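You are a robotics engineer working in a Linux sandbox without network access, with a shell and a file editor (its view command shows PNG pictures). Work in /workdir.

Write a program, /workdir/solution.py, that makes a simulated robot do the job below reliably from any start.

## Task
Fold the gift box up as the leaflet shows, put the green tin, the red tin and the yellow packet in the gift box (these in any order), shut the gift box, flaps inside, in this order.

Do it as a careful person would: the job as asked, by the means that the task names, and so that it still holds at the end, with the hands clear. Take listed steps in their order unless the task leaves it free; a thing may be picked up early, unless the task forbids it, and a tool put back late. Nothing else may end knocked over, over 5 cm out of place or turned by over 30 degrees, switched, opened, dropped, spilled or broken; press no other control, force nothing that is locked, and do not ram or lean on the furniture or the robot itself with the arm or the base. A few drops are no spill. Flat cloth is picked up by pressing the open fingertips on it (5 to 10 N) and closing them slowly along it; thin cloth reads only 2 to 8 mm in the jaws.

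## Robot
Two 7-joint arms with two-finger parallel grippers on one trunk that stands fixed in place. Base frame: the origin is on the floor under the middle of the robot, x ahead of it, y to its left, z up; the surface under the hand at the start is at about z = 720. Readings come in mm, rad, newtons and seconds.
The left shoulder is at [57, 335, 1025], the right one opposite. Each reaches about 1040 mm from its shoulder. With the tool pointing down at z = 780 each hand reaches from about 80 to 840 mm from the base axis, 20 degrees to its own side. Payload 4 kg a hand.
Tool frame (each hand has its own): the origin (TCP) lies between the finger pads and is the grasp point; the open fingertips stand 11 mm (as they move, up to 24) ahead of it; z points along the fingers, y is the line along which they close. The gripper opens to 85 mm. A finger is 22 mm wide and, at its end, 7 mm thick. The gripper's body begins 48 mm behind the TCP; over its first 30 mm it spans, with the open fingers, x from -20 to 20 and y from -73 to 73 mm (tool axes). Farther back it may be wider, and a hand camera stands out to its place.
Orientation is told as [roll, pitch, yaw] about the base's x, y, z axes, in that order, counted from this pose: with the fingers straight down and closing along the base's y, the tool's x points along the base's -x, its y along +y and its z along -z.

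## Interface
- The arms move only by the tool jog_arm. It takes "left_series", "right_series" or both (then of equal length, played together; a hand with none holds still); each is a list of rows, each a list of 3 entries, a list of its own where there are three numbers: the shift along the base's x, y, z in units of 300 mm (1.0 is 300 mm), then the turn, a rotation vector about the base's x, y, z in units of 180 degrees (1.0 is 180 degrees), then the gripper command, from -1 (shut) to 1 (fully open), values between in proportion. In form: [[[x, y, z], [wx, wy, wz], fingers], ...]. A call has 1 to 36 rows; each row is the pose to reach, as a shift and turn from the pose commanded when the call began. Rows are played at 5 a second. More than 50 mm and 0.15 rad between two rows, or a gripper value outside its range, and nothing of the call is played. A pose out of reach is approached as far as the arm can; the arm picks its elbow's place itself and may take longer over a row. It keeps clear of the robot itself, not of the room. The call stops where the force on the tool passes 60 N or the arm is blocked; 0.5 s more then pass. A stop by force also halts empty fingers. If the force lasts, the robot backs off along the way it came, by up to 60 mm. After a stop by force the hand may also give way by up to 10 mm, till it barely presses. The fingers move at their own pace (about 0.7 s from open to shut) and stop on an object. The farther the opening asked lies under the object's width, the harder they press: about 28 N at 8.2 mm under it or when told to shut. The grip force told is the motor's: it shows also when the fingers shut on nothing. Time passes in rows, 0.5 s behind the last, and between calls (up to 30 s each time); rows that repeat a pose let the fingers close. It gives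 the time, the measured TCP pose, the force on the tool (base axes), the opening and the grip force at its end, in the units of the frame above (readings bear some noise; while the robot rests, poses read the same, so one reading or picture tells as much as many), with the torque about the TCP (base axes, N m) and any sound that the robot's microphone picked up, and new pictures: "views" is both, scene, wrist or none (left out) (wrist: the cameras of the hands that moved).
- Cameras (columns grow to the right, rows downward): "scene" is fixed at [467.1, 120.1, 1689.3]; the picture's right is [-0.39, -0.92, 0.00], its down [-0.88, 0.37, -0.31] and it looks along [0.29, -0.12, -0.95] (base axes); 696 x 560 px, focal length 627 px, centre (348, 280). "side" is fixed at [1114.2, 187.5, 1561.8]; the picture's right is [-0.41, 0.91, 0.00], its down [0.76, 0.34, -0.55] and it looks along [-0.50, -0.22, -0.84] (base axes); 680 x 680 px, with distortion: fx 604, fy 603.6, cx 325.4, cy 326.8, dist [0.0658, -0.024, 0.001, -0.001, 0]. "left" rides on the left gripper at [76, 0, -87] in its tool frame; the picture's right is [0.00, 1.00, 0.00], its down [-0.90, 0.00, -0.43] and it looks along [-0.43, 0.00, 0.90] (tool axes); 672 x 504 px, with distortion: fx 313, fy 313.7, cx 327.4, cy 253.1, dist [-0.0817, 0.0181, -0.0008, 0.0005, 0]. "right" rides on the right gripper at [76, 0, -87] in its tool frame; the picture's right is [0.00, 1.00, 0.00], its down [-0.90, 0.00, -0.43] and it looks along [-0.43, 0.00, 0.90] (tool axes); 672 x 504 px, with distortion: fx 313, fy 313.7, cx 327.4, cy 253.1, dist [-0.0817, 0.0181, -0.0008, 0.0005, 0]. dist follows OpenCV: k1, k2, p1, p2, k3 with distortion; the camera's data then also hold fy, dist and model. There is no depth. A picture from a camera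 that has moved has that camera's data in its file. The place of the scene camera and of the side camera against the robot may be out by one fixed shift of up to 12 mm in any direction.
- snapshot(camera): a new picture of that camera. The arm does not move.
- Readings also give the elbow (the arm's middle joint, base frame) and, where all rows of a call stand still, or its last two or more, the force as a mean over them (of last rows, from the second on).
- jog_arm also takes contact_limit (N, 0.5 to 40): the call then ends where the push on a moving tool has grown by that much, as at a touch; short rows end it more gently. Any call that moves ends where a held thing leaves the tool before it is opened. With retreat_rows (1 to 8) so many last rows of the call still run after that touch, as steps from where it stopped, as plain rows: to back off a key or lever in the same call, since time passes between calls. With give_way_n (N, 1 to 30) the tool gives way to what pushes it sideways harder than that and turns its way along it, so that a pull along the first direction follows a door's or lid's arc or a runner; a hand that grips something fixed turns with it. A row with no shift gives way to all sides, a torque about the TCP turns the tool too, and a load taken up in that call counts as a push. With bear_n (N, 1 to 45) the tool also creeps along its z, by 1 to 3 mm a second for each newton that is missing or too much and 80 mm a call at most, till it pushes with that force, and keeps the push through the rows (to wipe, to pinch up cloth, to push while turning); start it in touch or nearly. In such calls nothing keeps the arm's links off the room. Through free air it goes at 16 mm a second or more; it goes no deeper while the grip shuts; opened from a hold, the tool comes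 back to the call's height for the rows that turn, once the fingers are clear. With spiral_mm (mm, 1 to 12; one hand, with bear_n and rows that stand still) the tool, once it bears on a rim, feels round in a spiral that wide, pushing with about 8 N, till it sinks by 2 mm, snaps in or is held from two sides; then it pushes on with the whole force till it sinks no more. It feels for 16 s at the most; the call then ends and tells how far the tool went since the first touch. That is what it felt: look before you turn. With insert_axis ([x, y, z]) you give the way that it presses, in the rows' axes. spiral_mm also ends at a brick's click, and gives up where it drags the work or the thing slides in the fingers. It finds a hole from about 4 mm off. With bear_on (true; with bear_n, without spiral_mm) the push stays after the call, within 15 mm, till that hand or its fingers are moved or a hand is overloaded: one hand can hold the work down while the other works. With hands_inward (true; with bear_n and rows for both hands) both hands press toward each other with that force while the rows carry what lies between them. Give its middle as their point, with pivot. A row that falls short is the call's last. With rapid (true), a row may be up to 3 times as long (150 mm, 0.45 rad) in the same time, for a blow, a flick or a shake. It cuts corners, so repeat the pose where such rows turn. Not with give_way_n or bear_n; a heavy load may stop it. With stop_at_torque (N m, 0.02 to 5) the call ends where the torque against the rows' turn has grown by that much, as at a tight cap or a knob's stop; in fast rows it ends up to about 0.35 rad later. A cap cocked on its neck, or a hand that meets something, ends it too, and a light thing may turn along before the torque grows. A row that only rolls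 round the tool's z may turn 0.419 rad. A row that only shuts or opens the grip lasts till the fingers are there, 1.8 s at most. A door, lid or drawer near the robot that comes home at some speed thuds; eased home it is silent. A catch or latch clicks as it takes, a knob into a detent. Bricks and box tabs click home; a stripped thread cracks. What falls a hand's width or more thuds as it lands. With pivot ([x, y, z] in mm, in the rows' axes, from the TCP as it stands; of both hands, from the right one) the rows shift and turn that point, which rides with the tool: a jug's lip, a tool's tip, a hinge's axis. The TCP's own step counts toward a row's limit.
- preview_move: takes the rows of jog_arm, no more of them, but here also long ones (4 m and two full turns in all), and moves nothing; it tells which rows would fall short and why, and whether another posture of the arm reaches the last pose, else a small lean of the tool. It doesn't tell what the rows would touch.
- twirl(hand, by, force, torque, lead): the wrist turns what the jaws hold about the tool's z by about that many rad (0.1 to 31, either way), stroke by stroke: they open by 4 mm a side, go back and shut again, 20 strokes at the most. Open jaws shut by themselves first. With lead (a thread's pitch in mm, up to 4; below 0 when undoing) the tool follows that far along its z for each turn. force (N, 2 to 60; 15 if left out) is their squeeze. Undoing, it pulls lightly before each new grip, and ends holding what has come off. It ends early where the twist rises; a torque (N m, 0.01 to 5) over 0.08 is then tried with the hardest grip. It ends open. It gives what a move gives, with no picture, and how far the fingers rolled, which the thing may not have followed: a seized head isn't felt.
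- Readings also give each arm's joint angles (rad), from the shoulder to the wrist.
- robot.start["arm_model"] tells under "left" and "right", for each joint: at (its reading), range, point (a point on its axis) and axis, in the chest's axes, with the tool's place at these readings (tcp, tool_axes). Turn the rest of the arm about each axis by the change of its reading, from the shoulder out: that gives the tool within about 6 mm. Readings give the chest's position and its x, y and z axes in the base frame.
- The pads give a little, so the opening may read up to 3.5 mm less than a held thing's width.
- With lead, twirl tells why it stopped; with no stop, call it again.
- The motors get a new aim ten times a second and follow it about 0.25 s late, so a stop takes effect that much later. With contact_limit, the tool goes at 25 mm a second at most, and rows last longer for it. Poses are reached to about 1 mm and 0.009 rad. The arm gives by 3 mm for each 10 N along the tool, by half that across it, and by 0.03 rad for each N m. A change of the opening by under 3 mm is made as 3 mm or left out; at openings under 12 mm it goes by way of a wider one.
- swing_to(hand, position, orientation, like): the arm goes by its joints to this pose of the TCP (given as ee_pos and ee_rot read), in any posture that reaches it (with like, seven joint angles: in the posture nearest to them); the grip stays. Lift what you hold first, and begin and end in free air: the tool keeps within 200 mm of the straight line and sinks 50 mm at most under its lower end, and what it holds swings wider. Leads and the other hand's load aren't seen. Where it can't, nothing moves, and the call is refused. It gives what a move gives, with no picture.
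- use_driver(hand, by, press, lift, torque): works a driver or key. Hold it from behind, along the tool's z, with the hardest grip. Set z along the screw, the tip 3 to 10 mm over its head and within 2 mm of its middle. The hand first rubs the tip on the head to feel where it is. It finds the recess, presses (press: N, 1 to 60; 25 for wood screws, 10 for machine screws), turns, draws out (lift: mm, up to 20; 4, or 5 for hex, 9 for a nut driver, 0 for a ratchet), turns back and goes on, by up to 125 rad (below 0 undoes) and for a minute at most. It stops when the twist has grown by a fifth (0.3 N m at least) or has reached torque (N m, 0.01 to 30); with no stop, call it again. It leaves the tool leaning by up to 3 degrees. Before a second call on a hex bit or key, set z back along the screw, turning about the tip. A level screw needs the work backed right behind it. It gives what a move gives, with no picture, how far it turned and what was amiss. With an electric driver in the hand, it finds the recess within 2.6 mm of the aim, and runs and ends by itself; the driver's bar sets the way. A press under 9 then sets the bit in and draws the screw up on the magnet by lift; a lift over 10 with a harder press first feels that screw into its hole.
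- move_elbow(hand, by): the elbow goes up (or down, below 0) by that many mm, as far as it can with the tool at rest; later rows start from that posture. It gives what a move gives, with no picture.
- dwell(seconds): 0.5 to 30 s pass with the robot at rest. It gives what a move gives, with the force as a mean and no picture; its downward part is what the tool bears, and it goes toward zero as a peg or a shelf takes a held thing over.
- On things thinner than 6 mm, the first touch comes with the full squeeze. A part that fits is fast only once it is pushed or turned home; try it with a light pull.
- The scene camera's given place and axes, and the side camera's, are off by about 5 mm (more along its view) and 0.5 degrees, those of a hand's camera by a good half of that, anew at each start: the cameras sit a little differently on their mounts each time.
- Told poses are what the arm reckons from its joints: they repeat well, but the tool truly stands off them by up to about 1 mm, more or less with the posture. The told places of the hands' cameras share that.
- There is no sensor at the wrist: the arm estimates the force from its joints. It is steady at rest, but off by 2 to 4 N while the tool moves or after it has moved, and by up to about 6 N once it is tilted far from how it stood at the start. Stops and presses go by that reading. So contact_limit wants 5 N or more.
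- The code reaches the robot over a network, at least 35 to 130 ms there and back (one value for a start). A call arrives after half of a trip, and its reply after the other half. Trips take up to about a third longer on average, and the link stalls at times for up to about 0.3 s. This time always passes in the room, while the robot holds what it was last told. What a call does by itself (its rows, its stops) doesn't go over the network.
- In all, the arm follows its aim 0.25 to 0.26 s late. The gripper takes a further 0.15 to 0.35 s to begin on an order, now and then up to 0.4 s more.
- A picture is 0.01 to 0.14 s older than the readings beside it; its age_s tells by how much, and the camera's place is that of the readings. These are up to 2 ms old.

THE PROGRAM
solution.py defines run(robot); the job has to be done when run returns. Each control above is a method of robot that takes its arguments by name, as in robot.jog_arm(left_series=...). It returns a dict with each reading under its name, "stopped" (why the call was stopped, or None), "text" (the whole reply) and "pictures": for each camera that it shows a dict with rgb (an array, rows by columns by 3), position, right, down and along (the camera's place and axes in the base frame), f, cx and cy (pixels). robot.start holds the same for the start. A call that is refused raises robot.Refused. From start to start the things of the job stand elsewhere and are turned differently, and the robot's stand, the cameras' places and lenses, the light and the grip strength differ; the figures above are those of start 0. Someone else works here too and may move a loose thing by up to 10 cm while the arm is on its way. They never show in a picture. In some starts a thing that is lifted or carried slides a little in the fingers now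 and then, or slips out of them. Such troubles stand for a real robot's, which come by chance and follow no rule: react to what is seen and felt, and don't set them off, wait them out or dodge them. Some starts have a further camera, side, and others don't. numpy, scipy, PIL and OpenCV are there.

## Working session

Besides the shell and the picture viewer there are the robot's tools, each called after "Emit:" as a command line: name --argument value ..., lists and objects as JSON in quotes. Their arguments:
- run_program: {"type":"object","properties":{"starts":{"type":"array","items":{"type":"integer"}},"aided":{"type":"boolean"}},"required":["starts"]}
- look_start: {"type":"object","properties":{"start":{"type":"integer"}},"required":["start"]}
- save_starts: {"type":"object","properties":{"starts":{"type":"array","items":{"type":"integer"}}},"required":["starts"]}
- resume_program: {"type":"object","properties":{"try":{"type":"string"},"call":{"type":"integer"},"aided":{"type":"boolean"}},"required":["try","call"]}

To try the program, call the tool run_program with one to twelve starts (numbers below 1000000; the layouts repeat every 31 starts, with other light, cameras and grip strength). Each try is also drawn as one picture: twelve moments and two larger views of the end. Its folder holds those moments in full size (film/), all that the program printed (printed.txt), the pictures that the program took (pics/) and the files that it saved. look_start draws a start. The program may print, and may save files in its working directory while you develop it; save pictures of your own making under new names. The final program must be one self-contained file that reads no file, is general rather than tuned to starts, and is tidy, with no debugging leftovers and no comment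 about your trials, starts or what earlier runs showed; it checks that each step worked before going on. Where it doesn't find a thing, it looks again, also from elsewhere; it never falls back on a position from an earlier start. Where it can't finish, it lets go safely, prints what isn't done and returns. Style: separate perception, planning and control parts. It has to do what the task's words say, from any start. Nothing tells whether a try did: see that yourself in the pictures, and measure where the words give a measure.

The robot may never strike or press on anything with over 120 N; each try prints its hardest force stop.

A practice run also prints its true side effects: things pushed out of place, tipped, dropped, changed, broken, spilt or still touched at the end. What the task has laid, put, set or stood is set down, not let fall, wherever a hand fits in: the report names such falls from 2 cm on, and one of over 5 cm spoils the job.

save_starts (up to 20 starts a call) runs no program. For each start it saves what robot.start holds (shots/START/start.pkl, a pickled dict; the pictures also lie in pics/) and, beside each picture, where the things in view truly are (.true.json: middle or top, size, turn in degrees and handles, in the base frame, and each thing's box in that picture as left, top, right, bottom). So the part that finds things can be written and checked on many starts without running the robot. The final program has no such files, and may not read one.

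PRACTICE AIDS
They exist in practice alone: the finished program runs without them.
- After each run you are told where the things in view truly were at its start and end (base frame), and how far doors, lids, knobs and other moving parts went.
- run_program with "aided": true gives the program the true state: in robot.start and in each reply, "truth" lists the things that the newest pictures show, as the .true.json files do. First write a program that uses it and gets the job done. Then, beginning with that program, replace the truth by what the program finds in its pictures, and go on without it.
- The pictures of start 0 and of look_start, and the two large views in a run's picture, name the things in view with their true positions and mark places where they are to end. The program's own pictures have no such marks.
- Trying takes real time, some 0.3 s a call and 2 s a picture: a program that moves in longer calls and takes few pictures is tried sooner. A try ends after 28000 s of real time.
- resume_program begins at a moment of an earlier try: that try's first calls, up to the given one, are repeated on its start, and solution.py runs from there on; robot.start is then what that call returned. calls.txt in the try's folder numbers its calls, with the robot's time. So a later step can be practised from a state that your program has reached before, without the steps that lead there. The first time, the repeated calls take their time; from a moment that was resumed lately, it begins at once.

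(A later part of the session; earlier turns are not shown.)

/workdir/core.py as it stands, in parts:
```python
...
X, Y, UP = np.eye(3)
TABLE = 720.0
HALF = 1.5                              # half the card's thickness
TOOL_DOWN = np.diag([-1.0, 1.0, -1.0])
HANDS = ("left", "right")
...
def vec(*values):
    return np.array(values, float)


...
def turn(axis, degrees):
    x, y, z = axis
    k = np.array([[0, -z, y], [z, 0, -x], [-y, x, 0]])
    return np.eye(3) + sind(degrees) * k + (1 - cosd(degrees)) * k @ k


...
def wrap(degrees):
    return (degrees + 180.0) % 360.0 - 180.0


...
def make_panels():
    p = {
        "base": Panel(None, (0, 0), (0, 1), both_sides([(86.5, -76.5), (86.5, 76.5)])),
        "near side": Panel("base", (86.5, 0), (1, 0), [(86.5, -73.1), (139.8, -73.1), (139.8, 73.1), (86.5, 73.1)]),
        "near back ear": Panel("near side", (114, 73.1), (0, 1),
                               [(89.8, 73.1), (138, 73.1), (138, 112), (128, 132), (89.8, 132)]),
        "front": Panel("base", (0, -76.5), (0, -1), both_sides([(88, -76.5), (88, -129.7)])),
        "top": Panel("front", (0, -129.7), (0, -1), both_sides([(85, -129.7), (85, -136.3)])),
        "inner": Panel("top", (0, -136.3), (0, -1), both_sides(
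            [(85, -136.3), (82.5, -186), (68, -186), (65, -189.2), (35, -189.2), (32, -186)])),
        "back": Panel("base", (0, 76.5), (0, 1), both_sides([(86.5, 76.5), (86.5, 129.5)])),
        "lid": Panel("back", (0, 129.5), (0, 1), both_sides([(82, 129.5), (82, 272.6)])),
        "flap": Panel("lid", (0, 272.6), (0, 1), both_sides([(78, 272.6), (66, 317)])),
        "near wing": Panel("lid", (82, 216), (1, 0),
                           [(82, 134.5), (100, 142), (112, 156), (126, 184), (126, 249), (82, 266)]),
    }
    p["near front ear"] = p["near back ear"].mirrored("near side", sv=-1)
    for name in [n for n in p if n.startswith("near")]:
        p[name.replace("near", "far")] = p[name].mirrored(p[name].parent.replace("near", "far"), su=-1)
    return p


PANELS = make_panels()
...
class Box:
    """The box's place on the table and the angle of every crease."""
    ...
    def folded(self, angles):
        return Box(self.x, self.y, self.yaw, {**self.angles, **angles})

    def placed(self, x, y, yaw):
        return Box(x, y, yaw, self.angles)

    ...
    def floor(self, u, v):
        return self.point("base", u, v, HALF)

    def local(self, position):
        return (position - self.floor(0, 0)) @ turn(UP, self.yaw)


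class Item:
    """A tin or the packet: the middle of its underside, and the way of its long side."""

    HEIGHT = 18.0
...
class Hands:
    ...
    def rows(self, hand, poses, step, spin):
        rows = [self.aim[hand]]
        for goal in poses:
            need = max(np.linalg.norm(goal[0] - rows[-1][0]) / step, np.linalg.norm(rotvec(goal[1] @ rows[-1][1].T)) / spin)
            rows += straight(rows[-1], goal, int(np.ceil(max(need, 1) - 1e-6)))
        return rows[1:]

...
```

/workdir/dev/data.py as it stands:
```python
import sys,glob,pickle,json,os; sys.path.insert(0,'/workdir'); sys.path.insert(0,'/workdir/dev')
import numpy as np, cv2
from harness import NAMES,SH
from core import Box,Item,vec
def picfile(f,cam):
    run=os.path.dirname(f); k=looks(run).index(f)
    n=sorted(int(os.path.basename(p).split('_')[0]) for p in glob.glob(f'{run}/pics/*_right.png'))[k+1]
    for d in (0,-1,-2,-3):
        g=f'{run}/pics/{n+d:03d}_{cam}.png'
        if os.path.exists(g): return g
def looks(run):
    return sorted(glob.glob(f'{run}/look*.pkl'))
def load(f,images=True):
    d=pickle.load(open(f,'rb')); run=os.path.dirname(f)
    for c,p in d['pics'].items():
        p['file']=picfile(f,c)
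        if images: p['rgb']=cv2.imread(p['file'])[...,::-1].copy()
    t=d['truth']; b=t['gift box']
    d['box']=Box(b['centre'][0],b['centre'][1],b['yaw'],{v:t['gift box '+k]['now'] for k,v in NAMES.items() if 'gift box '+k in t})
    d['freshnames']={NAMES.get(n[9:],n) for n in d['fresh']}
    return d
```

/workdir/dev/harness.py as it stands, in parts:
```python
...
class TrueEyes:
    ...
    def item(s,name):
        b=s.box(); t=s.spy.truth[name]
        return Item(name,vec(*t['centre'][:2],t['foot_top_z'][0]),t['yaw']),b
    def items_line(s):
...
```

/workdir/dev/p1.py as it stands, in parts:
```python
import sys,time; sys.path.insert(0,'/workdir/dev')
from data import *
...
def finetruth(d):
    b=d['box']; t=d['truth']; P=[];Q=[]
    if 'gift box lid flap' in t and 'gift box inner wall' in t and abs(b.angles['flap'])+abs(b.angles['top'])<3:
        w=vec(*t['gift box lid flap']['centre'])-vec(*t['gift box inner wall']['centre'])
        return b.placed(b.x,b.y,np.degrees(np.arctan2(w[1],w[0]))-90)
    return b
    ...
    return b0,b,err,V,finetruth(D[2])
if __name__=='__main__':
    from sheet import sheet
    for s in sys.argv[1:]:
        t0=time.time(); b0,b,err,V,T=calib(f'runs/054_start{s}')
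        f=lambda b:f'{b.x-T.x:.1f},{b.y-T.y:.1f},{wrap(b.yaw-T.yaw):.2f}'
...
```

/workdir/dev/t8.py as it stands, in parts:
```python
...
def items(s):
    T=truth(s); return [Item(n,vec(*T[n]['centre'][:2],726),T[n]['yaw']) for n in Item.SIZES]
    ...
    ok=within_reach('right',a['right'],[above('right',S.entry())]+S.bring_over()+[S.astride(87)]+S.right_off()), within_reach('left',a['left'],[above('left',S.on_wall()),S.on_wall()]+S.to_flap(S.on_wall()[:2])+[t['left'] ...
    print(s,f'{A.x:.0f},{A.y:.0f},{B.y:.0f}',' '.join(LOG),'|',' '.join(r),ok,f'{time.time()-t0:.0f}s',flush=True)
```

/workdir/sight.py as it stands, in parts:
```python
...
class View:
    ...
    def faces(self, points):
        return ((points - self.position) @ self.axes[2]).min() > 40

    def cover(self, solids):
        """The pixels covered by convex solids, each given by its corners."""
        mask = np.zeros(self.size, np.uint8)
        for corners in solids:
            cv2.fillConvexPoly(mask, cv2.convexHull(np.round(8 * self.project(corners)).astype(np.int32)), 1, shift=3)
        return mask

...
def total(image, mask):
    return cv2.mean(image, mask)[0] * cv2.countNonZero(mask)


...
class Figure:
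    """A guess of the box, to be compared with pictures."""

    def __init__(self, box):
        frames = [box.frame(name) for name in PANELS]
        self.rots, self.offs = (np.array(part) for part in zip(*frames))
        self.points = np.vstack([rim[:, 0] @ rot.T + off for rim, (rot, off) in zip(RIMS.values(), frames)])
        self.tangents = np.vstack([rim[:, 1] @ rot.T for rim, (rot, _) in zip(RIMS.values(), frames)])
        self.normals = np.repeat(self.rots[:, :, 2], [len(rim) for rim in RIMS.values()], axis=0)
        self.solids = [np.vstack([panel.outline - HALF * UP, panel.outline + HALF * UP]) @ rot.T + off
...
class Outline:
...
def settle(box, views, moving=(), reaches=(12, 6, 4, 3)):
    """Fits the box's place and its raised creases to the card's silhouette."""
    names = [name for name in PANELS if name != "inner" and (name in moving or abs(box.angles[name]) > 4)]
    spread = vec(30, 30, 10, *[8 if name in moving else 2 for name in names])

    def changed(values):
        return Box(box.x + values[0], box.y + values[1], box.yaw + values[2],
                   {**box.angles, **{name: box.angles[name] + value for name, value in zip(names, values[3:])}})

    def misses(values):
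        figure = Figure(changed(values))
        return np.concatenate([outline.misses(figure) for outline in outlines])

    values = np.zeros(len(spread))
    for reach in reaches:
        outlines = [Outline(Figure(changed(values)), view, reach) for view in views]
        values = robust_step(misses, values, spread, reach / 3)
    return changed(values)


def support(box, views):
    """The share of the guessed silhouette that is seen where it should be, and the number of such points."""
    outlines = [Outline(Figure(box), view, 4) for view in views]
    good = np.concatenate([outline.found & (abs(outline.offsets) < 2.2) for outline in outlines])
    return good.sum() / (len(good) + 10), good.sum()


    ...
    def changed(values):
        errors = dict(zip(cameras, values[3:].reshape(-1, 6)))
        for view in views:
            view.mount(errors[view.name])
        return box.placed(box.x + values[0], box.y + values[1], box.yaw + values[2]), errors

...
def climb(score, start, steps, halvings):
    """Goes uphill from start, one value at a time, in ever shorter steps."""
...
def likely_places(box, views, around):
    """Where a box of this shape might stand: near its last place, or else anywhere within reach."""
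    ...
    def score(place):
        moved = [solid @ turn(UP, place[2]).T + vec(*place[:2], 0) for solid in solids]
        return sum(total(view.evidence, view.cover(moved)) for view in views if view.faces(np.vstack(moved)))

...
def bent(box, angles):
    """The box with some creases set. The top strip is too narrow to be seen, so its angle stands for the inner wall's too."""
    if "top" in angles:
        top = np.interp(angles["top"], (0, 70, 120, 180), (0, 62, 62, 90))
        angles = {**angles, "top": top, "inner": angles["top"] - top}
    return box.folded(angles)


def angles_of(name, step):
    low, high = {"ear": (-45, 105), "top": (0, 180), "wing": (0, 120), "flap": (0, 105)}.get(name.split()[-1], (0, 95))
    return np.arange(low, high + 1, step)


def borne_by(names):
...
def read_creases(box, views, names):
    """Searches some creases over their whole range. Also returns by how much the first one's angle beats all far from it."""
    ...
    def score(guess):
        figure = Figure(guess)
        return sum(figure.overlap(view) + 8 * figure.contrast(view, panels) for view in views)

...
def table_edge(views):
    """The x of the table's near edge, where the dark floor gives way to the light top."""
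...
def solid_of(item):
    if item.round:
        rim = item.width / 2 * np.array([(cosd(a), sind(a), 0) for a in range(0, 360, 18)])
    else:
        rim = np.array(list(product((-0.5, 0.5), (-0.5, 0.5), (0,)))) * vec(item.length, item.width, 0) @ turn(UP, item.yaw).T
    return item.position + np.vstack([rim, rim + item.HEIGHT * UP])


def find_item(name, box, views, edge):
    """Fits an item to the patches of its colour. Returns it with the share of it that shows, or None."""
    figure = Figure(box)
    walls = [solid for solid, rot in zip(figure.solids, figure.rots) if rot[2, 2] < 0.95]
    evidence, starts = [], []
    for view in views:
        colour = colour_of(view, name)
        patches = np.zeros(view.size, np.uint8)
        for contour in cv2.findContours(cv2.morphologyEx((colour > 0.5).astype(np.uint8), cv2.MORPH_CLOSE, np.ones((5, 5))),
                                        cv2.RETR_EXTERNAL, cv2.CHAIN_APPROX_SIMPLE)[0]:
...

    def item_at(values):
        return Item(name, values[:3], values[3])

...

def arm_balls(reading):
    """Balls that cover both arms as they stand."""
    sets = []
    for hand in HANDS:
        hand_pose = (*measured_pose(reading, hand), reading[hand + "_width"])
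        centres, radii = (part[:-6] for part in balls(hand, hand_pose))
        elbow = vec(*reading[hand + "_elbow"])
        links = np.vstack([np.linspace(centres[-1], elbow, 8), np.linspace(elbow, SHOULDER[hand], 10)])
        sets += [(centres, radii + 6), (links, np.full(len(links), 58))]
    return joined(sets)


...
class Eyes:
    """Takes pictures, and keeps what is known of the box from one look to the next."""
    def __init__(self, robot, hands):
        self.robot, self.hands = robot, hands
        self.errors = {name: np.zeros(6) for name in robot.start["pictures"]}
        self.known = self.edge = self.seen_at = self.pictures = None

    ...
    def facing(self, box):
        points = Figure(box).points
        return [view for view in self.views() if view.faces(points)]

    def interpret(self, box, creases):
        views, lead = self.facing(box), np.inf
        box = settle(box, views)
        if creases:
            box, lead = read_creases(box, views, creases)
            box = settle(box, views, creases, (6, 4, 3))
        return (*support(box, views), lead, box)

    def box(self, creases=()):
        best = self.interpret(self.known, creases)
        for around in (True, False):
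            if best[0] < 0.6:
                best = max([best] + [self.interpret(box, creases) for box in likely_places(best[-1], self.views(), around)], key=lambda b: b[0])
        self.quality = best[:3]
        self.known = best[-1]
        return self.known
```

```bash
cd /workdir && python3 - <<'E'
s=open('sight.py').read()
def rep(a,b,n=1):
    global s
    assert s.count(a)==n,(a,s.count(a))
    s=s.replace(a,b)
rep("8 if name in moving else 2 for","8 if name in moving else 4 for")
rep('''    """The box with some creases set. The top strip is too narrow to be seen, so its angle stands for the inner wall's too."""
    if "top" in angles:
        top = np.interp(angles["top"], (0, 70, 120, 180), (0, 62, 62, 90))
        angles = {**angles, "top": top, "inner": angles["top"] - top}
    return box.folded(angles)
''','''    """The box with some creases set.

    The top strip is too narrow to be seen, so its angle stands for the sum of its two creases.
    The front wall stays upright only with the inner wall rolled in.
    """
    if "top" in angles or "front" in angles:
        roll = angles.get("top", box.angles["top"] + box.angles["inner"])
        roll = 180 if angles.get("front", box.angles["front"]) > 78 else roll
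        top = np.interp(roll, (0, 70, 120, 180), (0, 62, 62, 90))
        angles = {**angles, "top": top, "inner": roll - top}
    return box.folded(angles)
''')
i=s.index("    def item_at(values):"); j=s.index("def arm_balls")
s=s[:i]+'''    def score(values, height):
        solid = solid_of(Item(name, vec(*values[:2], height), values[2]))
        return sum(total(image, view.cover([solid])) for view, image in zip(views, evidence) if view.faces(solid))

    if not starts:
        return None
    start = max((vec(*middle[:2], yaw) for middle in starts for yaw in range(0, 180, 15)), key=lambda v: score(v, TABLE + 4))
    heights = [TABLE + 2 * HALF] if box.holds(vec(*start[:2], TABLE)) else [TABLE, TABLE + BOARD]
    (shown, values), height = max(((climb(lambda v: score(v, height), start, vec(4, 4, 6), 3), height) for height in heights),
                                  key=lambda fit: fit[0][0])
    item = Item(name, vec(*values[:2], height), values[2])
    solid = solid_of(item)
    areas = [total(abs(image), view.cover([solid])) for view, image in zip(views, evidence) if view.faces(solid)]
    item.quality = shown, shown / (sum(areas) + 1)
    return item if shown > 300 and shown > 0.5 * sum(areas) else None


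'''+s[j:]
rep('"""Fits an item to the patches of its colour. Returns it with the share of it that shows, or None."""','"""Fits an item to the patches of its colour. Returns None if it is not clearly seen."""')
s=s[:s.index("    def interpret(self")]+'''    def interpret(self, box, creases):
        """The fit from one first guess, as (share of its silhouette that is borne out, whether it is sure, box)."""
        views, lead = self.facing(box), np.inf
        box = settle(box, views)
        if creases:
            box, lead = read_creases(box, views, creases)
            box = settle(box, views, creases, (6, 4, 3))
        share, count = support(box, views)
        return share, share > 0.55 and count > 60 and lead > 100, box, count, lead

    def box(self, creases=()):
        """The box as it is now, or None if the pictures leave doubt. The creases named may have changed."""
        best = self.interpret(self.known, creases)
        for around in (True, False):
            if best[0] < 0.65:
                starts = likely_places(best[2], self.views(), around)
                best = max([best] + [self.interpret(start, creases) for start in starts], key=lambda fit: fit[0])
        self.quality = best[0], *best[3:]
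        if best[0] > 0.55:
            self.known = best[2]
        return best[2] if best[1] else None

    def item(self, name):
        return find_item(name, self.known, self.views(), self.edge)

    def calibrate(self, looks):
        """Learns the cameras' errors and the table's edge from looks at the flat blank. Returns whether they agree."""
        points = Figure(self.known).points
        looks = [[view for view in views if view.faces(points)] for views in looks]
        box, errors = calibrate(self.known, sum(looks, []))
        if min(support(box, views)[0] for views in looks) < 0.7:
            return False
        self.known, self.edge = box, table_edge(sum(looks, []))
        self.errors.update(errors)
        return True
'''
rep("self.known = self.edge = self.seen_at = self.pictures = None","self.known = Box(560, -130, 180)\n        self.edge = self.seen_at = self.pictures = None")
open('sight.py','w').write(s)
s=open('core.py').read()
rep('''TABLE = 720.0
''','''TABLE = 720.0
BOARD = 6.0                             # the thickness of the board on which the items lie
''')
rep('''        return (position - self.floor(0, 0)) @ turn(UP, self.yaw)
''','''        return (position - self.floor(0, 0)) @ turn(UP, self.yaw)

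    def holds(self, position):
        u, v, _ = self.local(position)
        return abs(u) < 86 and abs(v) < 76
''')
open('core.py','w').write(s)
s=open('dev/p1.py').read()
rep("if 'gift box lid flap' in t and 'gift box inner wall' in t and","if {'flap','inner'}<=d['freshnames'] and")
open('dev/p1.py','w').write(s)
E
cat > dev/p2.py <<'E'
import sys,time; sys.path.insert(0,'/workdir/dev')
from p1 import *
def creases(tag):
    if not tag.startswith('after'): return ()
    n=tag.replace('after fold the ','')
    if n.endswith('side'): return (n,n.replace('side','back ear'),n.replace('side','front ear'))
    if 'wall' in n or n=='front': return ('front','top')
    if n=='back' or 'shut' in n: return ('back','lid','flap')
    return (n,) if n in PANELS else ()
class Fake:
    def __init__(s,cams): s.start={'pictures':dict.fromkeys(cams)}
    def snapshot(s,camera): return {'pictures':s.d['pics']}
def angerr(b,d):
    T=d['box']; e={n:b.angles[n]-T.angles[n] for n in PANELS if n in d['freshnames'] and n not in('top','inner')}
    if 'top' in d['freshnames']: e['top']=b.angles['top']+b.angles['inner']-T.angles['top']-T.angles['inner']
    return e
def go(run,cams):
    t0=time.time(); F=Fake(cams); E=Eyes(F,F); rows=[]; V=[]; ie=[]; A={}
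    for i,f in enumerate(looks(run)):
        F.d=d=load(f); F.reading=d['reading']; T=finetruth(d); tag=d['tag']
        if tag=='after slide the box': E.known=E.known.placed(T.x+4,T.y-4,T.yaw+1)
        cr=creases(tag); ok=E.box(cr); b=E.known
        if i<3:
            V.append(E.views())
            if not ok: print('  unsure at',i,E.quality)
            if i==2: ok=E.calibrate(V); line=f'cal {ok} edge {E.edge}'
            else: continue
        e=angerr(b,d); n=max(e,key=lambda n:abs(e[n])) if e else 'front'
        for c in cr:
            if c in e and ok: A.setdefault(tag[6:]+':'+c,[]).append(e[c])
        r=(b.x-T.x,b.y-T.y,wrap(b.yaw-T.yaw),abs(e.get(n,0)),*E.quality); rows.append(r)
        if 'gift box' in d['fresh'] and (np.hypot(*r[:2])>3.5 or abs(r[2])>1.5) or (cr and any(abs(e.get(c,0))>12 for c in cr if c!='flap')) or not ok:
            print(f"  {run[-7:]} {i} {tag[:28]}: {r[0]:.1f},{r[1]:.1f},{r[2]:.1f} {SH[n]}{e.get(n,0):+.0f} sup {r[4]:.2f}/{r[5]} lead {r[6]:.0f}",flush=True)
        for n in Item.SIZES if i==2 else [tag] if tag in Item.SIZES else []:
            it=E.item(n); t=d['truth'][n]
            if not it: print('  ',run[-7:],i,n,'unseen',n in d['fresh']); continue
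            q=(*(it.position-vec(*t['centre'][:2],t['foot_top_z'][0])),0 if it.round else wrap(2*(it.yaw-t['yaw']-90))/2,*it.quality); ie.append(q)
            if n in d['fresh'] and (np.hypot(*q[:2])>3.5 or abs(q[2])>1 or abs(q[3])>3 or q[5]<.7): print('  ',run[-7:],i,n,np.round(q,1))
    R=np.array(rows); print(run,line,'mean',R[:,:3].mean(0).round(1),'sd',R[:,:3].std(0).round(1),'item rms',np.sqrt((np.array(ie or [[0]*4])[:,:4]**2).mean(0)).round(1),f'{time.time()-t0:.0f}s',flush=True)
    return A
if __name__=='__main__':
    cv2.setNumThreads(1); cams=('scene','left','right') if sys.argv[1]=='3' else ('scene','side','left','right'); S={}
    for s in sys.argv[2:]:
        for k,v in go(s if '/' in s else f'runs/054_start{s}',cams).items(): S.setdefault(k,[]).extend(v)
    print('; '.join(f"{k.replace('fold the ','')} {min(v):.0f}..{max(v):.0f}" for k,v in S.items()))
E
export OMP_NUM_THREADS=1 OPENBLAS_NUM_THREADS=1; (python3 dev/p2.py 3 22 6 2 3 4 > /tmp/a.txt 2>&1 & python3 dev/p2.py 3 5 7 9 10 11 > /tmp/b.txt 2>&1; wait); cat /tmp/a.txt /tmp/b.txt | cut -c1-900
```

```text
  unsure at 2 (np.float64(0.524547803617571), np.int64(203), inf)
   start22 2 green tin [  7.4  -2.2   0.    0.  476.    0.6]
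   start22 2 red tin [-1.0000e+00  3.9000e+00  0.0000e+00  0.0000e+00  5.7395e+03  1.0000e+00]
   start22 2 yellow packet [-1.000e+00  2.800e+00  0.000e+00  8.950e+01  6.525e+03  1.000e+00]
  start22 26 after fold the near front ea: -3.4,2.4,-0.2 NS+2 sup 0.94/259 lead 838
  start22 51 green tin: -2.6,2.8,-0.2 lid+7 sup 0.94/403 lead inf
   start22 51 green tin [  1.4   1.3  -6.    0.  686.    0.9]
  start22 52 green tin: -0.8,3.9,-0.6 lid+7 sup 0.97/534 lead inf
  start22 60 yellow packet: -2.6,3.0,-0.1 top-6 sup 0.95/415 lead inf
   start22 60 yellow packet [ 1.000e-01  1.800e+00  0.000e+00 -8.980e+01  6.138e+03  9.000e-01]
   start22 61 yellow packet [-1.300e+00  3.400e+00  0.000e+00 -8.950e+01  6.541e+03  1.000e+00]
runs/054_start22 cal True edge 488.0 mean [-0.9  0.5 -0.1] sd [1.1 1.3 0.4] item rms [ 2.2  2.6  1.6 41.5] 14s
  _start6 2 survey: -1.5,-4.7,0.2 front+0 sup 0.65/271 lead inf
   _start6 2 yellow packet [-2.400e+00 -2.000e-01  0.000e+00  8.950e+01  7.419e+03  1.000e+00]
   _start6 58 yellow packet [-3.3000e+00 -4.0000e-01  0.0000e+00 -8.9800e+01  7.7735e+03  1.0000e+00]
   _start6 59 yellow packet [-2.4000e+00 -5.0000e-01  0.0000e+00 -8.9500e+01  7.2899e+03  1.0000e+00]
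runs/054_start6 cal True edge 336.0 mean [-1.   0.2  0.1] sd [0.7 1.1 0.3] item rms [ 2.2  0.8  0.  41.5] 13s
   _start2 2 green tin [ 3.30e+00 -2.00e+00 -6.00e+00  0.00e+00  9.65e+02  9.00e-01]
   _start2 2 yellow packet [ 7.000e-01  2.000e-01  0.000e+00 -8.980e+01  9.115e+03  1.000e+00]
  _start2 24 after fold the near front ea: -0.3,1.7,-0.7 NFE-86 sup 0.92/281 lead 3
   _start2 49 green tin [ 3.20e+00 -2.20e+00 -6.00e+00  0.00e+00  9.69e+02  9.00e-01]
   _start2 58 yellow packet [-1.4000e+00  3.0000e-01  0.0000e+00 -8.9800e+01  7.0764e+03  1.0000e+00]
   _start2 59 yellow packet [-8.000e-01  1.000e-01  0.000e+00 -9.000e+01  6.313e+03  1.000e+00]
runs/054_start2 cal True edge 438.0 mean [ 0.1 -0.7 -0. ] sd [0.6 0.9 0.3] item rms [ 1.4  0.9  2.3 41.6] 12s
  unsure at 2 (np.float64(0.4742014742014742), np.int64(193), inf)
  _start3 2 survey: -4.7,-1.0,0.6 NBE+0 sup 0.47/193 lead inf
   _start3 2 green tin [ 2.6e+00  2.7e+00 -6.0e+00  0.0e+00  9.3e+02  9.0e-01]
   _start3 2 yellow packet [-4.000e+00  8.000e-01  0.000e+00 -8.950e+01  1.098e+04  1.000e+00]
  _start3 23 fold the near front ear: -3.0,2.0,0.7 FBE-4 sup 0.93/261 lead inf
  _start3 24 after fold the near front ea: -3.2,1.8,0.4 NFE-89 sup 0.93/250 lead 135
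  _start3 27 after raise the inner wall: -1.0,-0.9,0.1 NFE-89 sup 0.87/335 lead 12614
  _start3 30 after raise the inner wall: -1.1,-0.7,-0.3 NFE-89 sup 0.89/370 lead 13131
  _start3 62 after fold the back: -2.1,3.0,0.8 lid+11 sup 0.80/367 lead 15303
   _start3 63 green tin [ 2.60e+00  2.70e+00 -6.00e+00  0.00e+00  9.27e+02  9.00e-01]
   _start3 72 yellow packet [-2.3000e+00  1.0000e-01  0.0000e+00 -8.9500e+01  7.6674e+03  1.0000e+00]
   _start3 73 yellow packet [-2.200e+00  1.600e+00  0.000e+00  8.920e+01  5.981e+03  1.000e+00]
runs/054_start3 cal True edge 438.0 mean [-1.3 -0.2  0.3] sd [1.  0.8 0.3] item rms [ 2.   1.3  2.3 41.4] 16s
  unsure at 0 (np.float64(0.5), np.int64(254), inf)
  unsure at 1 (np.float64(0.5486725663716814), np.int64(186), inf)
  unsure at 2 (np.float64(0.37846153846153846), np.int64(123), inf)
  _start4 2 survey: -5.0,60.0,0.4 front+0 sup 0.38/123 lead inf
Traceback (most recent call last):
  File "/workdir/dev/p2.py", line 44, in <module>
    for k,v in go(s if '/' in s else f'runs/054_start{s}',cams).items(): S.setdefault(k,[]).extend(v)
               ~~^^^^^^^^^^^^^^^^^^^^^^^^^^^^^^^^^^^^^^^^^^^^^^
  File "/workdir/dev/p2.py", line 35, in go
    it=E.item(n); t=d['truth'][n]
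  File "/workdir/sight.py", line 432, in item
    return find_item(name, self.known, self.views(), self.edge)
  File "/workdir/sight.py", line 347, in find_item
    if 0.15 < share < 2.2 and edge < middle[0] < 1050 and abs(middle[1]) < 600:
                              ^^^^^^^^^^^^^^^^^^^^^^^
TypeError: '>' not supported between instances of 'float' and 'NoneType'
  unsure at 0 (np.float64(0.4344086021505376), np.int64(202), inf)
  unsure at 1 (np.float64(0.4623955431754875), np.int64(166), inf)
  unsure at 2 (np.float64(0.4837758112094395), np.int64(164), inf)
  _start5 2 survey: -104.0,-54.0,36.0 NS+0 sup 0.48/164 lead inf
Traceback (most recent call last):
  File "/workdir/dev/p2.py", line 44, in <module>
    for k,v in go(s if '/' in s else f'runs/054_start{s}',cams).items(): S.setdefault(k,[]).extend(v)
               ~~^^^^^^^^^^^^^^^^^^^^^^^^^^^^^^^^^^^^^^^^^^^^^^
  File "/workdir/dev/p2.py", line 35, in go
    it=E.item(n); t=d['truth'][n]
  File "/workdir/sight.py", line 432, in item
    return find_item(name, self.known, self.views(), self.edge)
  File "/workdir/sight.py", line 347, in find_item
    if 0.15 < share < 2.2 and edge < middle[0] < 1050 and abs(middle[1]) < 600:
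                              ^^^^^^^^^^^^^^^^^^^^^^^
TypeError: '>' not supported between instances of 'float' and 'NoneType'
```

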